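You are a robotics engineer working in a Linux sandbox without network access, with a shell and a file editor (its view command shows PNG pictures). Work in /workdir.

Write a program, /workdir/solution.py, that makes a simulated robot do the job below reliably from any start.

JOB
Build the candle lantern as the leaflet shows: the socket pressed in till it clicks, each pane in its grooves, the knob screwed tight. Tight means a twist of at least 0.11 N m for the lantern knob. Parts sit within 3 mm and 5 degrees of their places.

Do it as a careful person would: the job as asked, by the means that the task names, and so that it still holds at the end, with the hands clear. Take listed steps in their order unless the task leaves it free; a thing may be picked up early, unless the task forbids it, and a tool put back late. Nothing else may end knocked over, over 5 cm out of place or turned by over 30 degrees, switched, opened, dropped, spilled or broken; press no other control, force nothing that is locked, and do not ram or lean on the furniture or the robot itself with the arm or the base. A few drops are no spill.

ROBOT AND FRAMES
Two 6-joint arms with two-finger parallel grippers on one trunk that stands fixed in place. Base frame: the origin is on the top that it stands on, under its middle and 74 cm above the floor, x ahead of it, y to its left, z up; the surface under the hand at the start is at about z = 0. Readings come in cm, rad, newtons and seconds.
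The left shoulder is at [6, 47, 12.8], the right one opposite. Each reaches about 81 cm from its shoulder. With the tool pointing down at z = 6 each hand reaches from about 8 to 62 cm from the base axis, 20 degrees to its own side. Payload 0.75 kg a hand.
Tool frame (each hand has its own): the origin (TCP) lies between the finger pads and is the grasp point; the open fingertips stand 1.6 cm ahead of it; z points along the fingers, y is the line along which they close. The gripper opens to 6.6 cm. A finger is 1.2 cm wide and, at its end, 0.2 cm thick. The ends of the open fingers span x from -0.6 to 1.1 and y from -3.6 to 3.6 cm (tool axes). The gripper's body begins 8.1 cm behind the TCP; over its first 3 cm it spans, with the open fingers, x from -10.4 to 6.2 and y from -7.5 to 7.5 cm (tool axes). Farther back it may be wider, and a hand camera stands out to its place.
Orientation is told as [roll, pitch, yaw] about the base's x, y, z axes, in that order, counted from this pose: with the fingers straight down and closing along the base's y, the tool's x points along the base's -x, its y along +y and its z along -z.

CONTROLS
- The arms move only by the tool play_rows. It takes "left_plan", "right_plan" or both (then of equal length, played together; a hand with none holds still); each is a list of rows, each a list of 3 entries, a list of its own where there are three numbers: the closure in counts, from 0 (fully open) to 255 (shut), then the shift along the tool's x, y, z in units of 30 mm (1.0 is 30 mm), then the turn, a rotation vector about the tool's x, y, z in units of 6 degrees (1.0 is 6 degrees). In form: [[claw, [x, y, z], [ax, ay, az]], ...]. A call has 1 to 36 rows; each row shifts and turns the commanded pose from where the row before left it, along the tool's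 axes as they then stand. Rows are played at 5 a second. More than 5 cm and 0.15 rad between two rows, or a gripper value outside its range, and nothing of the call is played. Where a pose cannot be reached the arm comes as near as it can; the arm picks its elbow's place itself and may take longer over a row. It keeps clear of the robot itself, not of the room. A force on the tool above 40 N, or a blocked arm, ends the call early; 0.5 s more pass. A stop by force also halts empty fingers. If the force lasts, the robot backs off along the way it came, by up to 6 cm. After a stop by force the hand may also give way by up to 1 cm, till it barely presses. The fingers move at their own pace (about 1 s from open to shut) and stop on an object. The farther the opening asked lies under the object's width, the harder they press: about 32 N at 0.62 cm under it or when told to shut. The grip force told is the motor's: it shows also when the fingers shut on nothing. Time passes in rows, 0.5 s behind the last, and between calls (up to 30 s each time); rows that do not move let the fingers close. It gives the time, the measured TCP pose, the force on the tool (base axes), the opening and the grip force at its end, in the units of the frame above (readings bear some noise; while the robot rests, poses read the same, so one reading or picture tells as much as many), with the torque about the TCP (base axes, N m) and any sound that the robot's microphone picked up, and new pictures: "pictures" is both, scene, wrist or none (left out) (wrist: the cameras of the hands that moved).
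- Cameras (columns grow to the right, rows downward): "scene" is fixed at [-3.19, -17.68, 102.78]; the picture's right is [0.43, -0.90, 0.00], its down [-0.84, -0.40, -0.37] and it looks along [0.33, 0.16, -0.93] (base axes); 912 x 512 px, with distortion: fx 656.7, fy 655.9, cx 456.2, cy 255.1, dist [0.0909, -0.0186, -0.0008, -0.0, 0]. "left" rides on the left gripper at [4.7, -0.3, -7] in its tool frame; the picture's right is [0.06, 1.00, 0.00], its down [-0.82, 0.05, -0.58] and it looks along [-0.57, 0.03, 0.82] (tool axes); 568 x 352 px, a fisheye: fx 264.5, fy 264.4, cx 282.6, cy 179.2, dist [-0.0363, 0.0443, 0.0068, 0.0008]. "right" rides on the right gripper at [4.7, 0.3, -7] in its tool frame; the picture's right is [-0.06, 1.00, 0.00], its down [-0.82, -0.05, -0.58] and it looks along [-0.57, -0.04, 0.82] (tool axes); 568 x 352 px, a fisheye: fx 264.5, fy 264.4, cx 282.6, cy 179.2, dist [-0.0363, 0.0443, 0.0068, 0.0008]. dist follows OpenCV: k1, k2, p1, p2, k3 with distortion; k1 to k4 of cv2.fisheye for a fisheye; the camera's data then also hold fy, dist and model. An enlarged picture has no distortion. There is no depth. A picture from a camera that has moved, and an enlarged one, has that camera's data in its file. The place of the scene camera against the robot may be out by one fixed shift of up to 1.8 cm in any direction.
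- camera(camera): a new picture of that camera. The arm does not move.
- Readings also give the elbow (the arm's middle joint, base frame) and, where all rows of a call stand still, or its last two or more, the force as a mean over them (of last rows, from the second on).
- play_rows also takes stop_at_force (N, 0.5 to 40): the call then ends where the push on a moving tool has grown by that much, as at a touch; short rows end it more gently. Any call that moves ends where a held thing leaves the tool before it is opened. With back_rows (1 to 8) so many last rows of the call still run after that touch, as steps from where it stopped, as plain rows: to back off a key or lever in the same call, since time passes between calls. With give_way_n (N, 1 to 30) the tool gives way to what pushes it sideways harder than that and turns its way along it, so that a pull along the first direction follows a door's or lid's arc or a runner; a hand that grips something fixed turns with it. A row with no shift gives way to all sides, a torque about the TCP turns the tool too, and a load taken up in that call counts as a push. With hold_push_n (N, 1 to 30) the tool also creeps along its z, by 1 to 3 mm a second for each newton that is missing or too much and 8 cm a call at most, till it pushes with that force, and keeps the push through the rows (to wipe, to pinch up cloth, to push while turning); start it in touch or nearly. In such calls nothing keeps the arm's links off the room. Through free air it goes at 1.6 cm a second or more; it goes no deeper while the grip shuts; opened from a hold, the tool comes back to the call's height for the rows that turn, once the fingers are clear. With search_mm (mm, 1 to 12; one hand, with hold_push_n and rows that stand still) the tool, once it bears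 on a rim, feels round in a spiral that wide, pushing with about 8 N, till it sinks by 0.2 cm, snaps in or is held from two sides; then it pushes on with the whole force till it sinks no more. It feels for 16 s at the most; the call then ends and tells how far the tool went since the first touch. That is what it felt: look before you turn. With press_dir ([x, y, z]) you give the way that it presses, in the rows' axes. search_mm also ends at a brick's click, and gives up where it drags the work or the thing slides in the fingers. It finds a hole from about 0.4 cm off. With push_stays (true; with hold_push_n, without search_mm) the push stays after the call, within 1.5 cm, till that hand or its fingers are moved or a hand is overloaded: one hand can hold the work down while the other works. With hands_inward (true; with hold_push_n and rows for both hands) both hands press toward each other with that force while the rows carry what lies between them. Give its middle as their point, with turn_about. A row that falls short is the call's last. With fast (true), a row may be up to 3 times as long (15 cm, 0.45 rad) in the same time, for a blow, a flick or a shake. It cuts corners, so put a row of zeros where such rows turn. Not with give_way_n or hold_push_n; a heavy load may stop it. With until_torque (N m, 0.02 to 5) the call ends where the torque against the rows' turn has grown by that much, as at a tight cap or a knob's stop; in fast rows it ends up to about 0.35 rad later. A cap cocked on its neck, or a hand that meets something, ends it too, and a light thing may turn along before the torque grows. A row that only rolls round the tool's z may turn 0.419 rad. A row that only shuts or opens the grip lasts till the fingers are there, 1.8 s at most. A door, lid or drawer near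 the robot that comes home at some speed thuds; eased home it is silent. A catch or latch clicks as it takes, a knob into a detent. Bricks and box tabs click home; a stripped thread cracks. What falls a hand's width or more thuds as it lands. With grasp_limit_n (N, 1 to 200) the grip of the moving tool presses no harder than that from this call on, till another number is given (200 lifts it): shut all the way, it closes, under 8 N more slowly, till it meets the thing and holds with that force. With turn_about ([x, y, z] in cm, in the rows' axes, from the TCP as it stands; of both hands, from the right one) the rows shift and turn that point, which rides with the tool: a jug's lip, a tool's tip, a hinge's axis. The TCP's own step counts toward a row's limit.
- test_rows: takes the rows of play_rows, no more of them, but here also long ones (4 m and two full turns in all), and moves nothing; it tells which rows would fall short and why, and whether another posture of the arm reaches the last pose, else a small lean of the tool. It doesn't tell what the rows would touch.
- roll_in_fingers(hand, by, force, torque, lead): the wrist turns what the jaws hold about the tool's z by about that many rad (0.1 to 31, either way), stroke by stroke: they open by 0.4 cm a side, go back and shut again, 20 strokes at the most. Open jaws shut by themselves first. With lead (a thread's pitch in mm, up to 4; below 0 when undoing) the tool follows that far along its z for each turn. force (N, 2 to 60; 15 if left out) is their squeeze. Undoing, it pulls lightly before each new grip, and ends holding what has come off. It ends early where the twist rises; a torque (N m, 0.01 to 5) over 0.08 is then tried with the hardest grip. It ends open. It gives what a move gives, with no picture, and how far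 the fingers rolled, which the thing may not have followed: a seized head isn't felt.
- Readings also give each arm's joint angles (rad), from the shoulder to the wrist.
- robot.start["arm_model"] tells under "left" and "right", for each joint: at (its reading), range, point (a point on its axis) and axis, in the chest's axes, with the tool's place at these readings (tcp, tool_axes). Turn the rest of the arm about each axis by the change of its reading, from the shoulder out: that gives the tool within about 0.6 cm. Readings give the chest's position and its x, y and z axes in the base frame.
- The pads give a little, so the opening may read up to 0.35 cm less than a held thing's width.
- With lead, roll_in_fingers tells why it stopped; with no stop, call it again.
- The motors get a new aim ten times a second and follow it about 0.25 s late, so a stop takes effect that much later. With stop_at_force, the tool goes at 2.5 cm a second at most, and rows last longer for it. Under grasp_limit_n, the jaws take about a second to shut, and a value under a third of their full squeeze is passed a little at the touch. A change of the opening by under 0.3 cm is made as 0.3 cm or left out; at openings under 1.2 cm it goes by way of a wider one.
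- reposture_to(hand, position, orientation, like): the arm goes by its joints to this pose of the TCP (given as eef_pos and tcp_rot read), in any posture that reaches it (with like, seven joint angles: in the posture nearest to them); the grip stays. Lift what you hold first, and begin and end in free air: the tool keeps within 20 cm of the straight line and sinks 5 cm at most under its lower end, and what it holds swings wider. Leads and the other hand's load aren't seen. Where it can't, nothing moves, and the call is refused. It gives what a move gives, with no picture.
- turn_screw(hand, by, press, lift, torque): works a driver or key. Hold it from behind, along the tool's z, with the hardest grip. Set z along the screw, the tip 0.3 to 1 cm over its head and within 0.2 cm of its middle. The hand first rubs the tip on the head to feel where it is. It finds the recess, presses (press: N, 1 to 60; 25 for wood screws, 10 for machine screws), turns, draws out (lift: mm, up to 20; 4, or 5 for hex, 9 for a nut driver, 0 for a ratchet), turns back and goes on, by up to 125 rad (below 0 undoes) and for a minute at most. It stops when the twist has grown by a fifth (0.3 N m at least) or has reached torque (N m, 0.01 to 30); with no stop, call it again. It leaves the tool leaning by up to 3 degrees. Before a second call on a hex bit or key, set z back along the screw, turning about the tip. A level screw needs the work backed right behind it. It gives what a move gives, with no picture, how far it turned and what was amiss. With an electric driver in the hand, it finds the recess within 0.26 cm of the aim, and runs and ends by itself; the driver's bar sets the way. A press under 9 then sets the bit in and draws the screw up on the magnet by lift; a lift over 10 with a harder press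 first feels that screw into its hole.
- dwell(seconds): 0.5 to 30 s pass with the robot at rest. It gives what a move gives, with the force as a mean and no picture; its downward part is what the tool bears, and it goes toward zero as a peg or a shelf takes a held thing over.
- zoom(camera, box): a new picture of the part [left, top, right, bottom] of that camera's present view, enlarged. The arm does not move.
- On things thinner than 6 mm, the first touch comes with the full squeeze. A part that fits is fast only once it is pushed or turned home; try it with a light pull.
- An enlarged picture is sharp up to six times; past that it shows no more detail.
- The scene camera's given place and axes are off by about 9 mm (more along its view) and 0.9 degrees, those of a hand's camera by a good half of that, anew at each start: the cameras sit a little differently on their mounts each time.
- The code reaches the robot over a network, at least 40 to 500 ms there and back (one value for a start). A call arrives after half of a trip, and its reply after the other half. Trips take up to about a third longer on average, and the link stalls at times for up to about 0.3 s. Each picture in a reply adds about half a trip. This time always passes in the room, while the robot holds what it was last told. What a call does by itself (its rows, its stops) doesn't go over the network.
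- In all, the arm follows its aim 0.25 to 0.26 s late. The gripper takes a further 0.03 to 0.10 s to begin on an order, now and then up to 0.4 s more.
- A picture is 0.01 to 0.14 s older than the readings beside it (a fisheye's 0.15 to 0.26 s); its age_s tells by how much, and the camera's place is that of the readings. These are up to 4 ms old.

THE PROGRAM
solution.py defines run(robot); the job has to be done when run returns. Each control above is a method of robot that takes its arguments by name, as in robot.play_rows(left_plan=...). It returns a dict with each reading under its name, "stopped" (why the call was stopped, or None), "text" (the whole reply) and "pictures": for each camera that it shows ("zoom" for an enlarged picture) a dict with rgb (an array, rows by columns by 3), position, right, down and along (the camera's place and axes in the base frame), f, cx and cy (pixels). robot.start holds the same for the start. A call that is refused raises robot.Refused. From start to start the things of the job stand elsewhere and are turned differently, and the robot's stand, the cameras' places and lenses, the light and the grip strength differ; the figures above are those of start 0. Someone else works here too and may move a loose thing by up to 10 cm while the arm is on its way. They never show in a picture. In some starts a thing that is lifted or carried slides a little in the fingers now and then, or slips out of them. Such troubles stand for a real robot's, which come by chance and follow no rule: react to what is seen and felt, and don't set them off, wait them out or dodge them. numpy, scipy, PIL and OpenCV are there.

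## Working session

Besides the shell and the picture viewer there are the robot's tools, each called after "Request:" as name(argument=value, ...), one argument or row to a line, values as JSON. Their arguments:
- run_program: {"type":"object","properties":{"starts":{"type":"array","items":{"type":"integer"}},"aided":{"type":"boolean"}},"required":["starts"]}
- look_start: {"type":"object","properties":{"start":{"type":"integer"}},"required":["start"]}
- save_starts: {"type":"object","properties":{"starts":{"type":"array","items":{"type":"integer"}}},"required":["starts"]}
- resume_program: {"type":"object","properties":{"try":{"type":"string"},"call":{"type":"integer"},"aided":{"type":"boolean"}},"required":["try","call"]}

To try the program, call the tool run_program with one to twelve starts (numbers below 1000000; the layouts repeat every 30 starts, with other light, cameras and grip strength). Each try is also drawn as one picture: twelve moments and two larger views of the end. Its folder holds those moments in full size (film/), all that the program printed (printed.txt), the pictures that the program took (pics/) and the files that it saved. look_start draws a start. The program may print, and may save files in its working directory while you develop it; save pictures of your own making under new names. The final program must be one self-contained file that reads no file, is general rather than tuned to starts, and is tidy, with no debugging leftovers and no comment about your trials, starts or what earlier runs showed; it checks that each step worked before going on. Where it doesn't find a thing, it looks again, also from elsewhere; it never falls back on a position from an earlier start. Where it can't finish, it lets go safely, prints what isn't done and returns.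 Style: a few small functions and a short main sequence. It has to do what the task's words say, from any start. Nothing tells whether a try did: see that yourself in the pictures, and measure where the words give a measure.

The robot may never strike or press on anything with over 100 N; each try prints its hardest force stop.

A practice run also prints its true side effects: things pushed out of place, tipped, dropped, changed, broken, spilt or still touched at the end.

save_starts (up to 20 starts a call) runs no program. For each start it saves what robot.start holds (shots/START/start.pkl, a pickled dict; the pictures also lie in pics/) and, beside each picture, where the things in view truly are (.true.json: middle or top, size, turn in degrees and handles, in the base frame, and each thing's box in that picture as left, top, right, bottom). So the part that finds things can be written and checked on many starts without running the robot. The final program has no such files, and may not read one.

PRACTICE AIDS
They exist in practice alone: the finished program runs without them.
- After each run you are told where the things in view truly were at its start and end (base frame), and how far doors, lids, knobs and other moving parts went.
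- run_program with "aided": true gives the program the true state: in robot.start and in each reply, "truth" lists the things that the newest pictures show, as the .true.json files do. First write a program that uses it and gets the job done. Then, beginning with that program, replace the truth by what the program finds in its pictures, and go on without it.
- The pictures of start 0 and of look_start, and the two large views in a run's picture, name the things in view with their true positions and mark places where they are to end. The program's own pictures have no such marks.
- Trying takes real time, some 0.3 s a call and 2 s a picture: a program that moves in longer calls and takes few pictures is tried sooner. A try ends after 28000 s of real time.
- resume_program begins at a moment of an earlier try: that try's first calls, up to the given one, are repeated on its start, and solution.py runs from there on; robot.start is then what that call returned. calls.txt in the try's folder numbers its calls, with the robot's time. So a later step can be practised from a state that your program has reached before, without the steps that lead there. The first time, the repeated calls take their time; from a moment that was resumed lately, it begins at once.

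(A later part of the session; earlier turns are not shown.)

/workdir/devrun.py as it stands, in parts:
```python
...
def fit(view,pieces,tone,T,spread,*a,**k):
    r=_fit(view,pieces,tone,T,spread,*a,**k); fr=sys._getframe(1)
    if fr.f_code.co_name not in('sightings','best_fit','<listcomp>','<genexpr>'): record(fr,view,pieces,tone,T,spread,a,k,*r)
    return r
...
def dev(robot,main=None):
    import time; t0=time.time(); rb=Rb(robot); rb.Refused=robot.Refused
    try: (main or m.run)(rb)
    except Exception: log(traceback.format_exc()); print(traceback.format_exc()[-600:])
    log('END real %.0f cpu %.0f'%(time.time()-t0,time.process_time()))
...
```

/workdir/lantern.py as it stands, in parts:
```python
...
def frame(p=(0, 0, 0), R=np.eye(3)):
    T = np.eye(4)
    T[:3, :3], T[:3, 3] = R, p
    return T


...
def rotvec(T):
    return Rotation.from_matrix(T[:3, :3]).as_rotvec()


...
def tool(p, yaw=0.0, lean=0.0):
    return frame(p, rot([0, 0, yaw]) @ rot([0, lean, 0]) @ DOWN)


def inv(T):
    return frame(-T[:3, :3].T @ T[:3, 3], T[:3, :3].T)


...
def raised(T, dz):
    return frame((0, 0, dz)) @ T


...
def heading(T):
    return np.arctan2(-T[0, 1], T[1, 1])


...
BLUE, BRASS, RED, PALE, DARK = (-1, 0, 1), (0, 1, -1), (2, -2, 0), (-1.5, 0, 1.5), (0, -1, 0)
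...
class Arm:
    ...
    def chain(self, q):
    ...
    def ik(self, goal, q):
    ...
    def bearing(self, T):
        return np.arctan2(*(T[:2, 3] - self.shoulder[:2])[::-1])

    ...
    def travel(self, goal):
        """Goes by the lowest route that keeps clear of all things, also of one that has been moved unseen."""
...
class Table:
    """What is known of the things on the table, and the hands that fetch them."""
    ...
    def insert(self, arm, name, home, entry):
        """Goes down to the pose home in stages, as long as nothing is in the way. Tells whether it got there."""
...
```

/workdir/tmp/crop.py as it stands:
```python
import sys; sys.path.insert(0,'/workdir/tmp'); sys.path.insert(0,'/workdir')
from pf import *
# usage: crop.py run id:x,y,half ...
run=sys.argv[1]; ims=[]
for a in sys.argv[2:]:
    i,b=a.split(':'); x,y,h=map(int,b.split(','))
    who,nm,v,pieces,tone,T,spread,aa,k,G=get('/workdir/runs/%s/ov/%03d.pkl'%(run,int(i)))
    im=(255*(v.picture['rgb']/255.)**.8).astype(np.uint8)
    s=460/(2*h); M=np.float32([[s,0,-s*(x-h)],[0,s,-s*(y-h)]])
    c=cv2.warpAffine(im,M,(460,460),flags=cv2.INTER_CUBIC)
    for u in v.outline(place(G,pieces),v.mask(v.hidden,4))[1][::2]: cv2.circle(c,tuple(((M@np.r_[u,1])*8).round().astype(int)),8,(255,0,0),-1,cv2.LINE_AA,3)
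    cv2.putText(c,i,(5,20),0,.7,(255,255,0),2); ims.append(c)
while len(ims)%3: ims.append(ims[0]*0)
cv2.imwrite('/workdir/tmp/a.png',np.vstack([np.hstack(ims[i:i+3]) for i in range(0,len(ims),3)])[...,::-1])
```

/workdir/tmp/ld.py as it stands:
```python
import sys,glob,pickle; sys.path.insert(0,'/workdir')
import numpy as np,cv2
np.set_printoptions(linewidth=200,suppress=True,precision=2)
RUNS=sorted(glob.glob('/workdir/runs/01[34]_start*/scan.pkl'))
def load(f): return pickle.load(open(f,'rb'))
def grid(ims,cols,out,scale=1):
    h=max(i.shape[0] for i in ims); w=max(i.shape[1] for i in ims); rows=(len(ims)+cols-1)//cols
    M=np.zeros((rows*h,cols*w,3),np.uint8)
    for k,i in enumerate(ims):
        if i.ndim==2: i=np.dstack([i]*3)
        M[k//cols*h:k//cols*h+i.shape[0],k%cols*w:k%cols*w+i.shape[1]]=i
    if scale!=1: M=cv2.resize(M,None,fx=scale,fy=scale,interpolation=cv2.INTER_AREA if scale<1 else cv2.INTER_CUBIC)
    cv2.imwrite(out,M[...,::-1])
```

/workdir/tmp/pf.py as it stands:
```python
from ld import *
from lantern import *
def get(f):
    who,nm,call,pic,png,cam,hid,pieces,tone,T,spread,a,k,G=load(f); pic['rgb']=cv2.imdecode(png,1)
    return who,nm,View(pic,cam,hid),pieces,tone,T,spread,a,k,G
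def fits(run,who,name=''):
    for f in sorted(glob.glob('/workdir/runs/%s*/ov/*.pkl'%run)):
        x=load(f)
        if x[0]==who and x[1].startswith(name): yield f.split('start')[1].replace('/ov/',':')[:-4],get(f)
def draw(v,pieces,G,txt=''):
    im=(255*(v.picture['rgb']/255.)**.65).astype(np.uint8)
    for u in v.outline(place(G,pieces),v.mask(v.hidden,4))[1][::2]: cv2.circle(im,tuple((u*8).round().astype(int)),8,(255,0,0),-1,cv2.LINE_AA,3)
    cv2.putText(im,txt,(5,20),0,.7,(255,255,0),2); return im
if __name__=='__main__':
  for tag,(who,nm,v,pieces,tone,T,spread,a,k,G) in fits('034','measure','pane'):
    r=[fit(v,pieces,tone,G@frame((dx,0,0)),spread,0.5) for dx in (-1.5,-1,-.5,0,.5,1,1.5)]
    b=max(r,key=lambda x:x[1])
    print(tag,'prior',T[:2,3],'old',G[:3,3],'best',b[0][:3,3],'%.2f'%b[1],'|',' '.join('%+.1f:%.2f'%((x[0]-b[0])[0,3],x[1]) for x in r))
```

View /workdir/tmp/a.png

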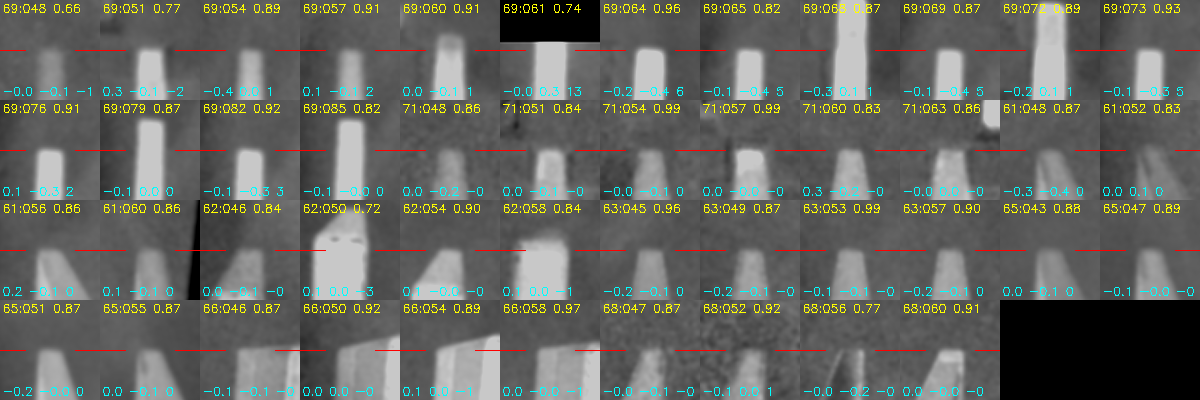

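```bash
cd /workdir && python tmp/crop.py 037_start69 48:285,150,90 48:275,470,70 51:285,150,90 47:284,284,284 53:284,284,284 51:275,470,70
```

```text
(no output)
```

View /workdir/tmp/a.png

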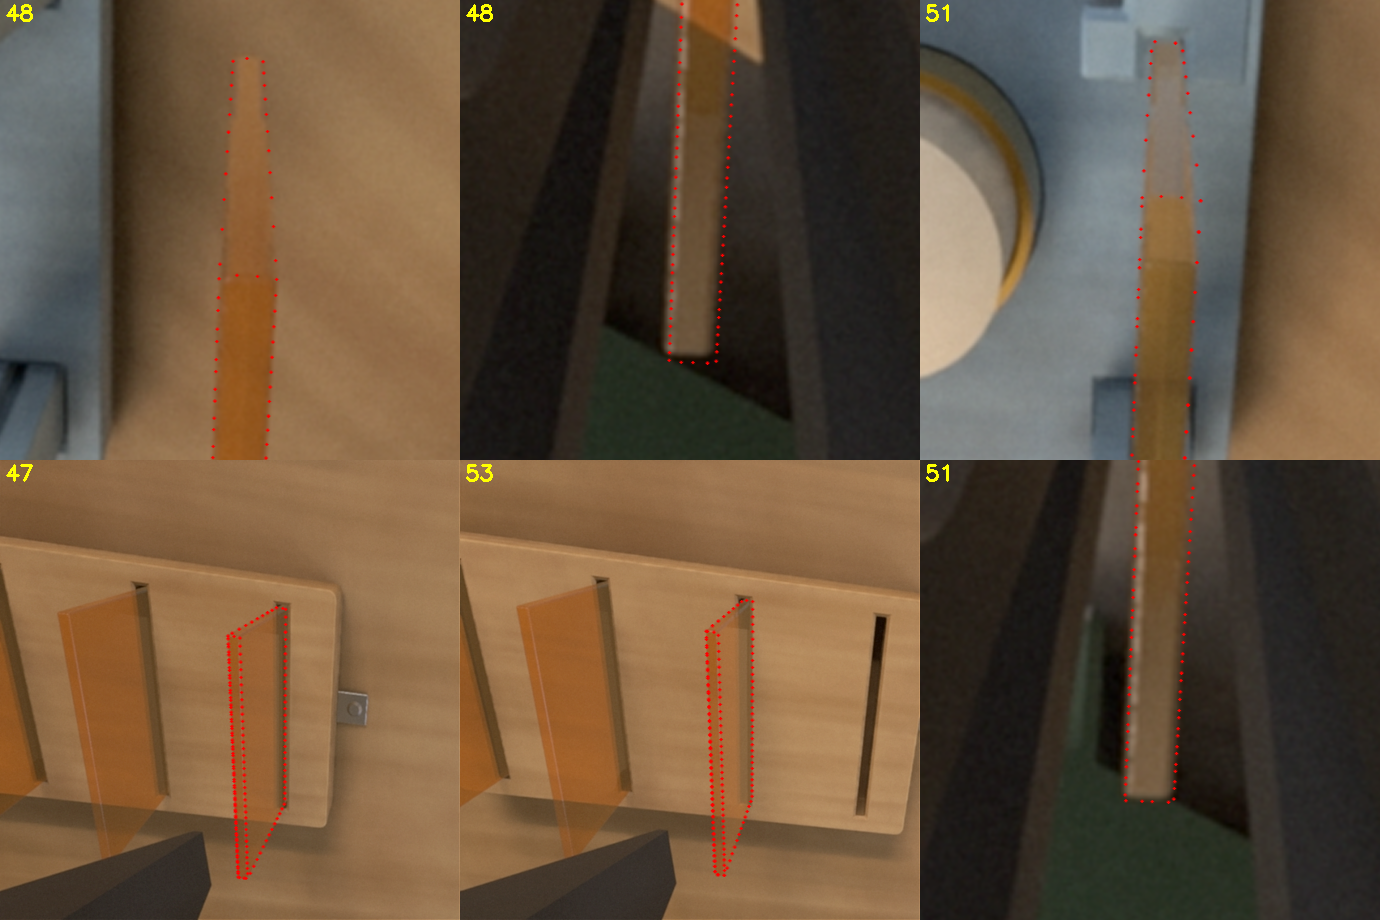

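```bash
cd /workdir; python -c "import lantern, devrun" && rm -rf ov log.txt
```

```text
(no output)
```

Request:
run_program(
  starts=[69,71,79,70],
)

```text
start 69: the program ran to its end; ended at 524 s after 278 calls; force stops 0; side effects: none; picture: runs/038_start69/film.png
truly, at the start (base frame, cm): lantern base middle [17.4, -5.7, 1.1], turned -42.0 degrees; votive candle middle [14.6, 16.9, 2.9], turned 108.0 degrees; grooved post middle [20.5, 23.9, 5.5], turned 90.0 degrees; amber pane middle [33.5, 23.8, 4.4], turned 0.0 degrees; grooved post middle [20.5, 19.3, 5.5], turned 90.0 degrees; amber pane middle [33.5, 19.4, 4.4], turned 0.0 degrees; grooved post middle [20.5, 14.7, 5.5], turned 90.0 degrees; amber pane middle [33.5, 14.8, 4.4], turned 0.0 degrees; grooved post middle [20.5, 10.1, 5.5], turned 90.0 degrees; amber pane middle [33.5, 10.0, 4.4], turned 0.0 degrees; crown frame middle [34.9, -5.2, 0.9], turned -123.0 degrees; lantern roof middle [24.8, -47.9, 3.4], turned -37.0 degrees; copper cowl middle [35.4, -35.3, 0.8], turned 80.0 degrees; candle socket middle [13.5, 33.3, 1.3], turned -38.0 degrees; lantern knob middle [45.5, -49.1, 1.2], turned 49.0 degrees; lantern leaflet middle [55.4, -10.9, 13.3], turned -91.0 degrees
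truly, at the end (base frame, cm): lantern base middle [1.5, 20.8, 1.1], turned -55.0 degrees; votive candle middle [14.6, 16.9, 2.9], turned 108.0 degrees; grooved post middle [20.5, 23.9, 5.5], turned 90.0 degrees; amber pane middle [33.5, 23.8, 4.4], turned 0.0 degrees; grooved post middle [20.5, 19.3, 5.5], turned 90.0 degrees; amber pane middle [33.5, 19.4, 4.4], turned 0.0 degrees; grooved post middle [20.5, 14.7, 5.5], turned 90.0 degrees; amber pane middle [33.5, 14.8, 4.4], turned 0.0 degrees; grooved post middle [20.5, 10.1, 5.5], turned 90.0 degrees; amber pane middle [33.5, 10.0, 4.4], turned 0.0 degrees; crown frame middle [34.9, -5.2, 0.9], turned -123.0 degrees; lantern roof middle [24.8, -47.9, 3.4], turned -37.0 degrees; copper cowl middle [35.4, -35.3, 0.8], turned 80.0 degrees; candle socket middle [13.5, 33.3, 1.3], turned -38.0 degrees; lantern knob middle [45.5, -49.1, 1.2], turned 49.0 degrees; pouring pan middle [21.5, 49.0, 1.1], turned -90.0 degrees
socket: the fingers landed on something
socket: the fingers landed on something
socket: the fingers landed on something
socket: the fingers landed on something
socket: the fingers landed on something
socket: the fingers landed on something
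socket: the fingers landed on something
socket: the fingers landed on something
socket: the fingers landed on something
socket: the fingers landed on something
Stopped: the fingers landed on something. Not done: socket, candle, post 1, post 2, post 3, post 4, pane 1, pane 2, pane 3, pane 4, crown, roof, cowl, knob

start 71: the program ran to its end; ended at 1128 s after 494 calls; force stops 0; side effects: none; picture: runs/038_start71/film.png
truly, at the start (base frame, cm): lantern base middle [20.0, 0.3, 1.1], turned -169.0 degrees; votive candle middle [10.4, 25.6, 2.9], turned -3.0 degrees; grooved post middle [20.5, 38.9, 5.5], turned 90.0 degrees; amber pane middle [33.5, 38.8, 4.4], turned 0.0 degrees; grooved post middle [20.5, 34.3, 5.5], turned 90.0 degrees; amber pane middle [33.5, 34.4, 4.4], turned 0.0 degrees; grooved post middle [20.5, 29.7, 5.5], turned 90.0 degrees; amber pane middle [33.5, 29.8, 4.4], turned 0.0 degrees; grooved post middle [20.5, 25.1, 5.5], turned 90.0 degrees; amber pane middle [33.5, 25.0, 4.4], turned 0.0 degrees; crown frame middle [25.9, -20.0, 0.9], turned -4.0 degrees; lantern roof middle [6.5, -30.4, 3.4], turned 165.0 degrees; copper cowl middle [32.5, -36.3, 0.8], turned -6.0 degrees; candle socket middle [27.1, 13.0, 1.3], turned -44.0 degrees; lantern knob middle [38.2, -15.8, 1.2], turned -109.0 degrees; lantern leaflet middle [55.0, -7.3, 13.3], turned -82.0 degrees
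truly, at the end (base frame, cm): lantern base middle [1.5, 21.1, 1.1], turned -148.0 degrees; votive candle middle [1.5, 21.0, 4.3], turned -29.0 degrees; grooved post middle [7.1, 19.8, 6.0], turned 122.0 degrees; amber pane middle [3.6, 17.6, 6.1], turned -149.0 degrees; grooved post middle [0.2, 15.5, 6.0], turned 32.0 degrees; amber pane middle [-1.9, 19.0, 6.1], turned -58.0 degrees; crown frame middle [1.5, 21.1, 11.1], turned 32.0 degrees; lantern roof middle [1.6, 21.1, 14.7], turned 123.0 degrees; copper cowl middle [1.6, 21.0, 16.5], turned 23.0 degrees; candle socket middle [1.5, 21.0, 2.3], turned -87.0 degrees; lantern knob middle [1.6, 21.1, 18.4], turned -141.0 degrees; wick bridge middle [29.5, 64.0, 0.8], turned -90.0 degrees; pouring pan middle [21.5, 64.0, 1.1], turned -90.0 degrees; thumb nut middle [37.0, 66.0, 0.8], turned -90.0 degrees; thumb nut middle [37.0, 73.0, 0.8], turned -90.0 degrees
roof: the roof is not where it was
The lantern is built.

start 79: the program ran to its end; ended at 451 s after 242 calls; force stops 0; side effects: none; picture: runs/038_start79/film.png
truly, at the start (base frame, cm): lantern base middle [27.4, 6.3, 1.1], turned -64.0 degrees; votive candle middle [37.5, -20.7, 2.9], turned -52.0 degrees; grooved post middle [25.5, 33.9, 5.5], turned 90.0 degrees; amber pane middle [38.5, 33.8, 4.4], turned 0.0 degrees; grooved post middle [25.5, 29.3, 5.5], turned 90.0 degrees; amber pane middle [38.5, 29.4, 4.4], turned 0.0 degrees; grooved post middle [25.5, 24.7, 5.5], turned 90.0 degrees; amber pane middle [38.5, 24.8, 4.4], turned 0.0 degrees; grooved post middle [25.5, 20.1, 5.5], turned 90.0 degrees; amber pane middle [38.5, 20.0, 4.4], turned 0.0 degrees; crown frame middle [19.8, -18.3, 0.9], turned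 148.0 degrees; lantern roof middle [24.0, -38.1, 3.4], turned -51.0 degrees; copper cowl middle [57.4, -31.3, 0.8], turned 21.0 degrees; candle socket middle [41.3, -0.6, 1.3], turned -79.0 degrees; lantern knob middle [41.8, -27.8, 1.2], turned 21.0 degrees; lantern leaflet middle [61.1, -2.1, 13.3], turned -85.0 degrees
truly, at the end (base frame, cm): lantern base middle [12.7, 18.4, 1.1], turned -123.0 degrees; votive candle middle [14.8, 0.7, 2.9], turned 39.0 degrees; grooved post middle [25.5, 33.9, 5.5], turned 90.0 degrees; amber pane middle [38.5, 33.8, 4.4], turned 0.0 degrees; grooved post middle [25.5, 29.3, 5.5], turned 90.0 degrees; amber pane middle [38.5, 29.4, 4.4], turned 0.0 degrees; grooved post middle [25.5, 24.7, 5.5], turned 90.0 degrees; amber pane middle [38.5, 24.8, 4.4], turned 0.0 degrees; grooved post middle [25.5, 20.1, 5.5], turned 90.0 degrees; amber pane middle [38.5, 20.0, 4.4], turned 0.0 degrees; crown frame middle [19.8, -18.3, 0.9], turned 148.0 degrees; lantern roof middle [24.0, -38.1, 3.4], turned -51.0 degrees; copper cowl middle [57.4, -31.3, 0.8], turned 21.0 degrees; candle socket middle [12.7, 18.4, 2.4], turned -49.0 degrees; lantern knob middle [41.8, -27.8, 1.2], turned 21.0 degrees; pouring pan middle [26.5, 59.0, 1.1], turned -90.0 degrees
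candle: the lantern is not where it was
candle: the lantern is not where it was
candle: the lantern is not where it was
candle: the lantern is not where it was
candle: the lantern is not where it was
candle: the lantern is not where it was
candle: the lantern is not where it was
candle: the lantern is not where it was
candle: the lantern is not where it was
candle: the lantern is not where it was
Stopped: the lantern is not where it was. Not done: candle, post 1, post 2, post 3, post 4, pane 1, pane 2, pane 3, pane 4, crown, roof, cowl, knob

start 70: the program ran to its end; ended at 1298 s after 520 calls; force stops 0; side effects: none; picture: runs/038_start70/film.png
truly, at the start (base frame, cm): lantern base middle [21.5, 0.1, 1.1], turned -114.0 degrees; votive candle middle [28.5, 15.0, 2.9], turned 144.0 degrees; grooved post middle [20.5, 33.9, 5.5], turned 90.0 degrees; amber pane middle [33.5, 33.8, 4.4], turned 0.0 degrees; grooved post middle [20.5, 29.3, 5.5], turned 90.0 degrees; amber pane middle [33.5, 29.4, 4.4], turned 0.0 degrees; grooved post middle [20.5, 24.7, 5.5], turned 90.0 degrees; amber pane middle [33.5, 24.8, 4.4], turned 0.0 degrees; grooved post middle [20.5, 20.1, 5.5], turned 90.0 degrees; amber pane middle [33.5, 20.0, 4.4], turned 0.0 degrees; crown frame middle [24.1, -24.0, 0.9], turned -56.0 degrees; lantern roof middle [26.6, -39.3, 3.4], turned 172.0 degrees; copper cowl middle [37.7, -15.6, 0.8], turned 9.0 degrees; candle socket middle [4.6, 21.8, 1.3], turned -157.0 degrees; lantern knob middle [45.4, -29.8, 1.2], turned 114.0 degrees; lantern leaflet middle [55.0, -1.0, 13.3], turned -90.0 degrees
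truly, at the end (base frame, cm): lantern base middle [8.1, 20.0, 1.1], turned -132.0 degrees; votive candle middle [8.1, 20.0, 4.3], turned -123.0 degrees; grooved post middle [13.7, 20.3, 6.0], turned 138.0 degrees; amber pane middle [11.1, 17.3, 6.1], turned -132.0 degrees; grooved post middle [7.8, 25.7, 6.0], turned -132.0 degrees; amber pane middle [10.8, 23.0, 6.1], turned -42.0 degrees; grooved post middle [2.4, 19.7, 6.0], turned -43.0 degrees; amber pane middle [5.1, 22.7, 6.1], turned -132.0 degrees; grooved post middle [8.4, 14.4, 6.0], turned 48.0 degrees; amber pane middle [5.4, 17.1, 6.1], turned -42.0 degrees; crown frame middle [8.1, 20.0, 11.1], turned 48.0 degrees; lantern roof middle [8.2, 20.0, 14.7], turned -132.0 degrees; copper cowl middle [8.2, 20.0, 16.5], turned 12.0 degrees; candle socket middle [8.1, 20.0, 2.3], turned -156.0 degrees; lantern knob middle [8.2, 20.0, 18.4], turned 128.0 degrees; wick bridge middle [29.5, 59.0, 0.8], turned -90.0 degrees
base: a part slipped from the fingers
roof: a part slipped from the fingers
The lantern is built.
```

```bash
cd /workdir; grep -h -E "BREAK|RETIGHT|FLAT|RACK" runs/038_start7[01]/log.txt | cut -c1-150;  awk '/SAVED socket/,0' runs/038_start69/log.txt | cut -c1-150 | head -14; awk '/SAVED candle/,0' runs/038_start79/log.txt | grep -E "sight|find_l|lean" | cut -c1-150 | head -9
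```

```text
 43   95 RACK posts was [21.25 26.31] now [20.71 26.74] 2.2 0.94 0.67 0.71 0.95 0.62 0.72 0.94 0.37 0.72
 45   98 RACK posts was [20.71 26.74] now [20.49 26.78] -0.2 0.92 0.67 0.64 0.93 0.66 0.61 0.93 0.66 0.62
 47  114 RACK posts was [20.42 26.8 ] now [20.5 26.8] -0.3 0.91 0.69 0.64 0.91 0.69 0.64 0.91 0.68 0.65
 49  117 RACK panes was [33.61 26.72] now [33.61 27.09] -0.6 0.44 0.33 0.37 0.43 0.24 0.39 0.45 0.32 0.39
379  785 FLAT crown True
435  890 FLAT roof True
514 1246 BREAK 0.11 -0.07 the twist at the wrist rose to the torque asked for
515 1261 BREAK 0.14 -0.506 None
516 1276 RETIGHT 0.698 the twist at the wrist rose to the torque asked for
517 1289 RETIGHT 0.14 the twist at the wrist rose to the torque asked for
 43   90 RACK posts was [21.34 32.51] now [21.09 32.12] 3.2 0.95 0.65 0.70 0.95 0.66 0.70 0.94 0.64 0.70
 45   92 RACK posts was [21.09 32.12] now [20.83 32.08] 0.7 0.90 0.68 0.65 0.92 0.69 0.64 0.95 0.70 0.66
 47  109 RACK posts was [20.55 31.98] now [20.93 32.1 ] 0.7 0.96 0.69 0.65 0.45 0.38 0.67 0.96 0.69 0.67
 49  111 RACK panes was [33.45 32.13] now [33.78 32.36] 0.2 0.44 0.33 0.34 0.34 0.29 0.22 0.45 0.33 0.32
358  658 FLAT crown True
410  747 FLAT roof True
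487 1076 BREAK 0.11 0.0 the twist at the wrist rose to the torque asked for
488 1088 BREAK 0.14 0.0 the twist at the wrist rose to the torque asked for
489 1094 BREAK 0.17 -0.506 None
490 1107 RETIGHT 0.209 the twist at the wrist rose to the torque asked for
491 1120 RETIGHT 0.436 the twist at the wrist rose to the torque asked for
 62  141 SAVED socket call 62
 62  141 PICK socket left [13.48 33.16 -0.  ]
 65  148 fit#15 measure socket p [13.66 33.62 -0.04] d [ 0.18  0.46 -0.04] [ 0.01 -0.1  -0.  ] match 0.85 seen 1.00 f 800
 76  168  land left n 10 miss 0.358 dz 1.42
 77  168 fit#16 measure socket p [13.62 33.61 -0.05] d [-0.04 -0.01 -0.  ] [-0.14 -0.11 -0.01] match 0.86 seen 1.00 f 900
 78  170  push left miss [-0.3  -0.27  2.88] F [0.2, 0.7, 2.0]
 79  172  push left miss [-0.39 -0.28  3.18] F [0.0, 0.3, 2.3]
 79  172 TROUBLE socket Trouble('the fingers landed on something') left [13.11 33.11  5.88] 6.2
 79  172 SAVED trouble79 call 79
 81  174  push left miss [-0.24 -0.02  3.16] F [-1.5, 1.8, -1.7]
 84  180 PICK socket left [13.55 33.55 -0.  ]
 87  186 fit#17 measure socket p [13.62 33.58 -0.04] d [ 0.07  0.03 -0.04] [-0.04 -0.09  0.  ] match 0.79 seen 1.00 f 785
 98  206  land left n 10 miss 0.458 dz 1.37
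 99  206 fit#18 measure socket p [13.62 33.62 -0.08] d [ 0.01  0.04 -0.04] [-0.14 -0.1  -0.01] match 0.86 seen 1.00 f 892
140  287 fit#28 sight  p [15.15 18.75 -0.02] d [1.08 0.34 0.06] [ 0.23 -0.15  0.16] match 0.94 seen 0.69 f 244
140  287  lean left [ 7.38 -2.14  4.74]
142  291 fit#29 sight  p [15.09 18.79  0.01] d [-0.04  0.08  0.  ] [-0.   0.  -0.1] match 0.14 seen 0.73 f 338
144  295 fit#30 find_lantern  p [13.68 18.21  0.11] d [-1.45 -0.5   0.1 ] [ 0.02  0.06 -0.41] match 0.98 seen 0.82 f 264
146  297 fit#31 find_lantern  p [14.83 18.55  0.16] d [-0.3  -0.15  0.15] [-0.01  0.03 -0.55] match 0.95 seen 0.78 f 264
150  302 fit#33 sight  p [15.14 18.78 -0.05] d [ 1.46  0.57 -0.05] [ 0.05 -0.03  0.34] match 0.93 seen 0.65 f 240
150  302  lean left [ 7.42 -2.18  4.74]
152  307 fit#34 sight  p [15.08 18.78 -0.04] d [-0.06  0.01  0.  ] [-0.01  0.01 -0.1 ] match 0.15 seen 0.73 f 342
154  310 fit#35 find_lantern  p [13.68 18.15  0.1 ] d [-1.46 -0.62  0.14] [ 0.02  0.06 -0.3 ] match 1.00 seen 0.82 f 264
```

```bash
cd /workdir; sed -n 76,82p runs/038_start69/calls.txt | cut -c1-260; cat > tmp/near.py <<'E'
import sys,pickle; sys.path.insert(0,'/workdir')
from lantern import *
np.set_printoptions(precision=2,suppress=True,linewidth=200)
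t=pickle.load(open('/workdir/runs/038_start69/state_trouble79.pkl','rb')); a=t.left
print(a.reply['text'][:1500]); print(a.limits.T, a.q, a.shoulder, np.degrees(heading(a.T)))
for r in (12,14,16,18,20,22):
    G=tool((6+r*.45,47-r*.89,2.5),heading(a.T)); print(r,a.ik(G,a.q))
E
python tmp/near.py; grep -A12 "SAVED socket" runs/037_start69/log.txt | cut -c1-120 | head -20;  grep -E "grip left 4" runs/037_start69/log.txt
```

```text
76 168.5 s play_rows
77 168.8 s zoom
78 170.1 s play_rows
79 171.5 s play_rows
80 172.4 s play_rows
81 174.2 s play_rows
82 175.4 s play_rows
time: 171.5
left_eef_pos: [13.11, 33.11, 5.88]
left_tcp_rot: [-0.033, -0.014, -2.148]
left_wrist_force: [0.0, 0.3, 2.3]
left_torque: [0.09, 0.11, 0.04]
left_finger_gap: 6.2
left_finger_force: 0.0
left_joint angles: [1.061, -0.504, 0.0, 2.642, 0.031, 1.026, -1.105]
left_elbow: [1.5, 55.09, 41.88]
left hand out of reach, approached as far as the arm can: row 3 (row 3: the arm would meet the robot's body; short by 0.4 cm and 0.0 rad)
right_eef_pos: [26.18, -55.3, 29.83]
right_tcp_rot: [0.037, -0.007, 0.7]
right_wrist_force: [-0.1, -0.2, -0.3]
right_torque: [0.02, -0.01, -0.01]
right_finger_gap: 6.59
right_finger_force: 0.0
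right_joint angles: [-0.412, -0.417, 0.0, 1.747, 0.023, 1.843, -1.105]
right_elbow: [-0.1, -44.31, 42.61]
left joints allow a turn about the tool's z of: [0.0, -1.745]
chest position: [-0.0, 0.0, 12.8]
chest axes: [[1.0, 0.0, 0.0], [0.0, 1.0, 0.0], [0.0, 0.0, 1.0]]
[[-3.05 -1.82  0.03 -3.05 -1.83 -3.05]
 [ 3.05  1.22  3.11  3.05  2.2   3.05]] [ 1.06 -0.5   2.64  0.03  1.03 -1.1 ] [ 6.  47.  12.8] -118.58724520256767
12 [ 1.09 -0.55  2.81  0.01  0.91 -1.06]
14 [ 1.09 -0.46  2.75  0.01  0.87 -1.06]
16 [ 1.09 -0.37  2.69  0.01  0.85 -1.06]
18 [ 1.09 -0.3   2.63  0.01  0.83 -1.06]
20 [ 1.1  -0.23  2.57  0.01  0.83 -1.06]
22 [ 1.1  -0.16  2.51  0.01  0.83 -1.06]
 61  129 SAVED socket call 61
 61  129 PICK socket left [12.94 34.17 -0.  ]
 64  136 fit#13 measure socket p [13.91 33.65 -0.06] d [ 0.97 -0.52 -0.06] [-0.03 -0.07 -0.  ] match 0.82 seen 1.00 f 75
 75  157  land left n 10 miss 0.342 dz 1.10
 76  157 fit#14 measure socket p [13.65 33.57 -0.07] d [-0.26 -0.08 -0.01] [-0.24 -0.1   0.  ] match 0.83 seen 1.00 f 89
 77  158  push left miss [-0.22 -0.1   2.37] F [0.4, 0.2, 1.5]
 78  160  push left miss [-0.2  -0.16  2.57] F [0.5, -0.8, 2.3]
 78  160 TROUBLE socket Trouble('the fingers landed on something') left [13.32 33.19  5.25] 6.2
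 78  160 SAVED trouble78 call 78
 80  162  push left miss [-0.11 -0.05  2.52] F [-0.5, 1.9, -1.2]
 83  168 PICK socket left [13.82 33.57 -0.  ]
 86  174 fit#15 measure socket p [13.9  33.7  -0.07] d [ 0.07  0.13 -0.07] [ 0.06 -0.02 -0.  ] match 0.84 seen 1.00 f 77
 88  177  land left n 1 miss 0.081 dz -0.05
 92  182  grip left 4.13 28.7 [13.62 33.35  3.31]
```

```bash
cd /workdir && cat > solution.py <<'E'
import sys; sys.path.insert(0, '/workdir')
from lantern import *
def run(robot):
    t=Table(robot); a=t.left; f=open('probe.txt','w')
    a.travel(tool((25,30,20),-.7))
    C=a.chain(a.aim)[0]
    def test(G):
        poses=[C,raised(G,20-G[2,3]),G]; steps=[inv(x)@y for x,y in zip(poses,poses[1:])]
        r=robot.test_rows(left_plan=[[0,list(s[:3,3]/3),list(rotvec(s)/np.radians(6))] for s in steps]); return r['text']
    first=True
    for name,centre,bearings,rs,zs in (('shoulder',(6,47),(-1.1,),(13,15,17,19,21,23),(2.5,8)),('mast',(0,0),(1.2,),(10,12,14,16,18),(2.5,))):
      for z in zs:
        for b in bearings:
            for r in rs:
                line=''
                for roll in np.arange(-5,6)*np.pi/6:
                    p=(centre[0]+r*np.cos(b),centre[1]+r*np.sin(b),z); tx=test(tool(p,a.bearing(frame(p))+roll))
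                    if first or ('short' in tx and r==13 and roll==0): print(tx,file=f); first=False
                    line+=' B' if 'body' in tx else ' S' if 'short by' in tx else ' .'
                print(name,'z',z,'r',r,line,file=f,flush=True)
E
```

```text
(no output)
```

Request:
run_program(
  starts=[69],
)

```text
start 69: the program ran to its end; ended at 50 s after 188 calls; force stops 0; side effects: none; picture: runs/039_start69/film.png
truly, at the start (base frame, cm): lantern base middle [17.4, -5.7, 1.1], turned -42.0 degrees; votive candle middle [14.6, 16.9, 2.9], turned 108.0 degrees; grooved post middle [20.5, 23.9, 5.5], turned 90.0 degrees; amber pane middle [33.5, 23.8, 4.4], turned 0.0 degrees; grooved post middle [20.5, 19.3, 5.5], turned 90.0 degrees; amber pane middle [33.5, 19.4, 4.4], turned 0.0 degrees; grooved post middle [20.5, 14.7, 5.5], turned 90.0 degrees; amber pane middle [33.5, 14.8, 4.4], turned 0.0 degrees; grooved post middle [20.5, 10.1, 5.5], turned 90.0 degrees; amber pane middle [33.5, 10.0, 4.4], turned 0.0 degrees; crown frame middle [34.9, -5.2, 0.9], turned -123.0 degrees; lantern roof middle [24.8, -47.9, 3.4], turned -37.0 degrees; copper cowl middle [35.4, -35.3, 0.8], turned 80.0 degrees; candle socket middle [13.5, 33.3, 1.3], turned -38.0 degrees; lantern knob middle [45.5, -49.1, 1.2], turned 49.0 degrees; lantern leaflet middle [55.4, -10.9, 13.3], turned -91.0 degrees
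truly, at the end (base frame, cm): lantern base middle [17.4, -5.7, 1.1], turned -42.0 degrees; votive candle middle [14.6, 16.9, 2.9], turned 108.0 degrees; grooved post middle [20.5, 23.9, 5.5], turned 90.0 degrees; amber pane middle [33.5, 23.8, 4.4], turned 0.0 degrees; grooved post middle [20.5, 19.3, 5.5], turned 90.0 degrees; amber pane middle [33.5, 19.4, 4.4], turned 0.0 degrees; grooved post middle [20.5, 14.7, 5.5], turned 90.0 degrees; amber pane middle [33.5, 14.8, 4.4], turned 0.0 degrees; grooved post middle [20.5, 10.1, 5.5], turned 90.0 degrees; amber pane middle [33.5, 10.0, 4.4], turned 0.0 degrees; crown frame middle [34.9, -5.2, 0.9], turned -123.0 degrees; lantern roof middle [24.8, -47.9, 3.4], turned -37.0 degrees; copper cowl middle [35.4, -35.3, 0.8], turned 80.0 degrees; candle socket middle [13.5, 33.3, 1.3], turned -38.0 degrees; lantern knob middle [45.5, -49.1, 1.2], turned 49.0 degrees; lantern leaflet middle [55.4, -10.9, 13.3], turned -91.0 degrees
```

```bash
cd /workdir && cut -c1-400 runs/039_start69/probe.txt | grep -v -E "^(left_|right_|chest|time)"
```

```text
left hand would fall short: row 2 (row 2: the arm would meet the robot's body; short by 6.6 cm and 0.0 rad; no clear posture reaches the last pose from here)
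left hand would fall short: row 2 (row 2: the arm would meet the robot's body; short by 1.2 cm and 0.0 rad; no clear posture reaches the last pose from here; it does with the tool turned by [-0.122, 0.227, 0.0] rad about the base axes)
shoulder z 2.5 r 13  B B B B B B B B B B B
shoulder z 2.5 r 15  B B B B . . B B B B .
shoulder z 2.5 r 17  . B . B . . . B . . .
shoulder z 2.5 r 19  . . . . . . . . . . .
shoulder z 2.5 r 21  . . . . . . . . . . .
shoulder z 2.5 r 23  . . . . . . . . . . .
shoulder z 8 r 13  B B B B . . B B B B .
shoulder z 8 r 15  . . B . . . . . . . .
shoulder z 8 r 17  . . . . . . . . . . .
shoulder z 8 r 19  . . . . . . . . . . .
shoulder z 8 r 21  . . . . . . . . . . .
shoulder z 8 r 23  . . . . . . . . . . .
mast z 2.5 r 10  S B B . B . . B B . .
mast z 2.5 r 12  S . . . B . . . . . .
mast z 2.5 r 14  S . . . . . . . . . .
mast z 2.5 r 16  S . . . . . . . . . .
mast z 2.5 r 18  S . . . . . . . . . .
```

```bash
cd /workdir
cat > solution.py <<'E'
import sys; sys.path.insert(0, '/workdir')
from devrun import dev
def run(robot):
    dev(robot)
E
cat > tmp/rk.py <<'E'
import sys; sys.path.insert(0,'/workdir/tmp'); sys.path.insert(0,'/workdir')
from pf import *
np.set_printoptions(precision=2,suppress=True,linewidth=200)
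ims=[]
for tag,(who,nm,v,pieces,tone,T,spread,a,k,G) in fits(sys.argv[1],'mr'):
    if tone!=RED: continue
    ims.append(cv2.resize(draw(v,pieces,G,tag),(350,350),interpolation=cv2.INTER_AREA))
    print(tag,G[:3,3],np.degrees(rotvec(G)),[['%.2f'%np.prod(fit(v,[p],tone,G@frame((0,y,0)),[.3,.3,.3,.05,.01,.02],.6)[1:]) for p in pieces] for y in (0,-4.6,4.6)])
cv2.imwrite('/workdir/tmp/a.png',np.hstack(ims)[...,::-1])
E
python tmp/rk.py 038; python - <<'E'
import json,glob,numpy as np
best={}
for f in glob.glob('/workdir/shots/*/pics/*scene.true.json'):
    d=json.load(open(f)); d=d if isinstance(d,list) else d.get('things',d)
    for t in d:
        p=t.get('middle') or t.get('top')
        if p and any(w in t['name'] for w in('lantern base','candle','crown','roof','cowl','knob')):
            r=min(np.hypot(p[0]-6,p[1]-47),np.hypot(p[0]-6,p[1]+47))
            if r<21: best[(int(f.split('/')[3])%30,t['name'])]=round(r,1)
print(sorted(best.items(),key=lambda x:x[1]))
E
```

```text
69:012 [33.81 17.07  0.67] [-2.77 -1.26  0.22] [['0.85', '0.62', '0.75', '0.68'], ['0.01', '0.85', '0.67', '0.81'], ['0.77', '0.71', '0.68', '0.00']]
70:012 [33.61 27.09  0.85] [ 1.17  0.1  -0.6 ] [['0.69', '0.53', '0.40', '0.56'], ['0.17', '0.70', '0.57', '0.84'], ['0.51', '0.39', '0.79', '0.00']]
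71:012 [33.78 32.36  0.84] [1.18 0.3  0.25] [['0.90', '0.51', '0.53', '0.70'], ['0.00', '0.91', '0.57', '0.74'], ['0.48', '0.60', '0.79', '0.00']]
79:012 [39.36 27.54  0.96] [ 0.82 -0.05  2.47] [['0.67', '0.74', '0.80', '0.83'], ['0.00', '0.70', '0.86', '0.71'], ['0.63', '0.77', '0.84', '0.00']]
[]
```

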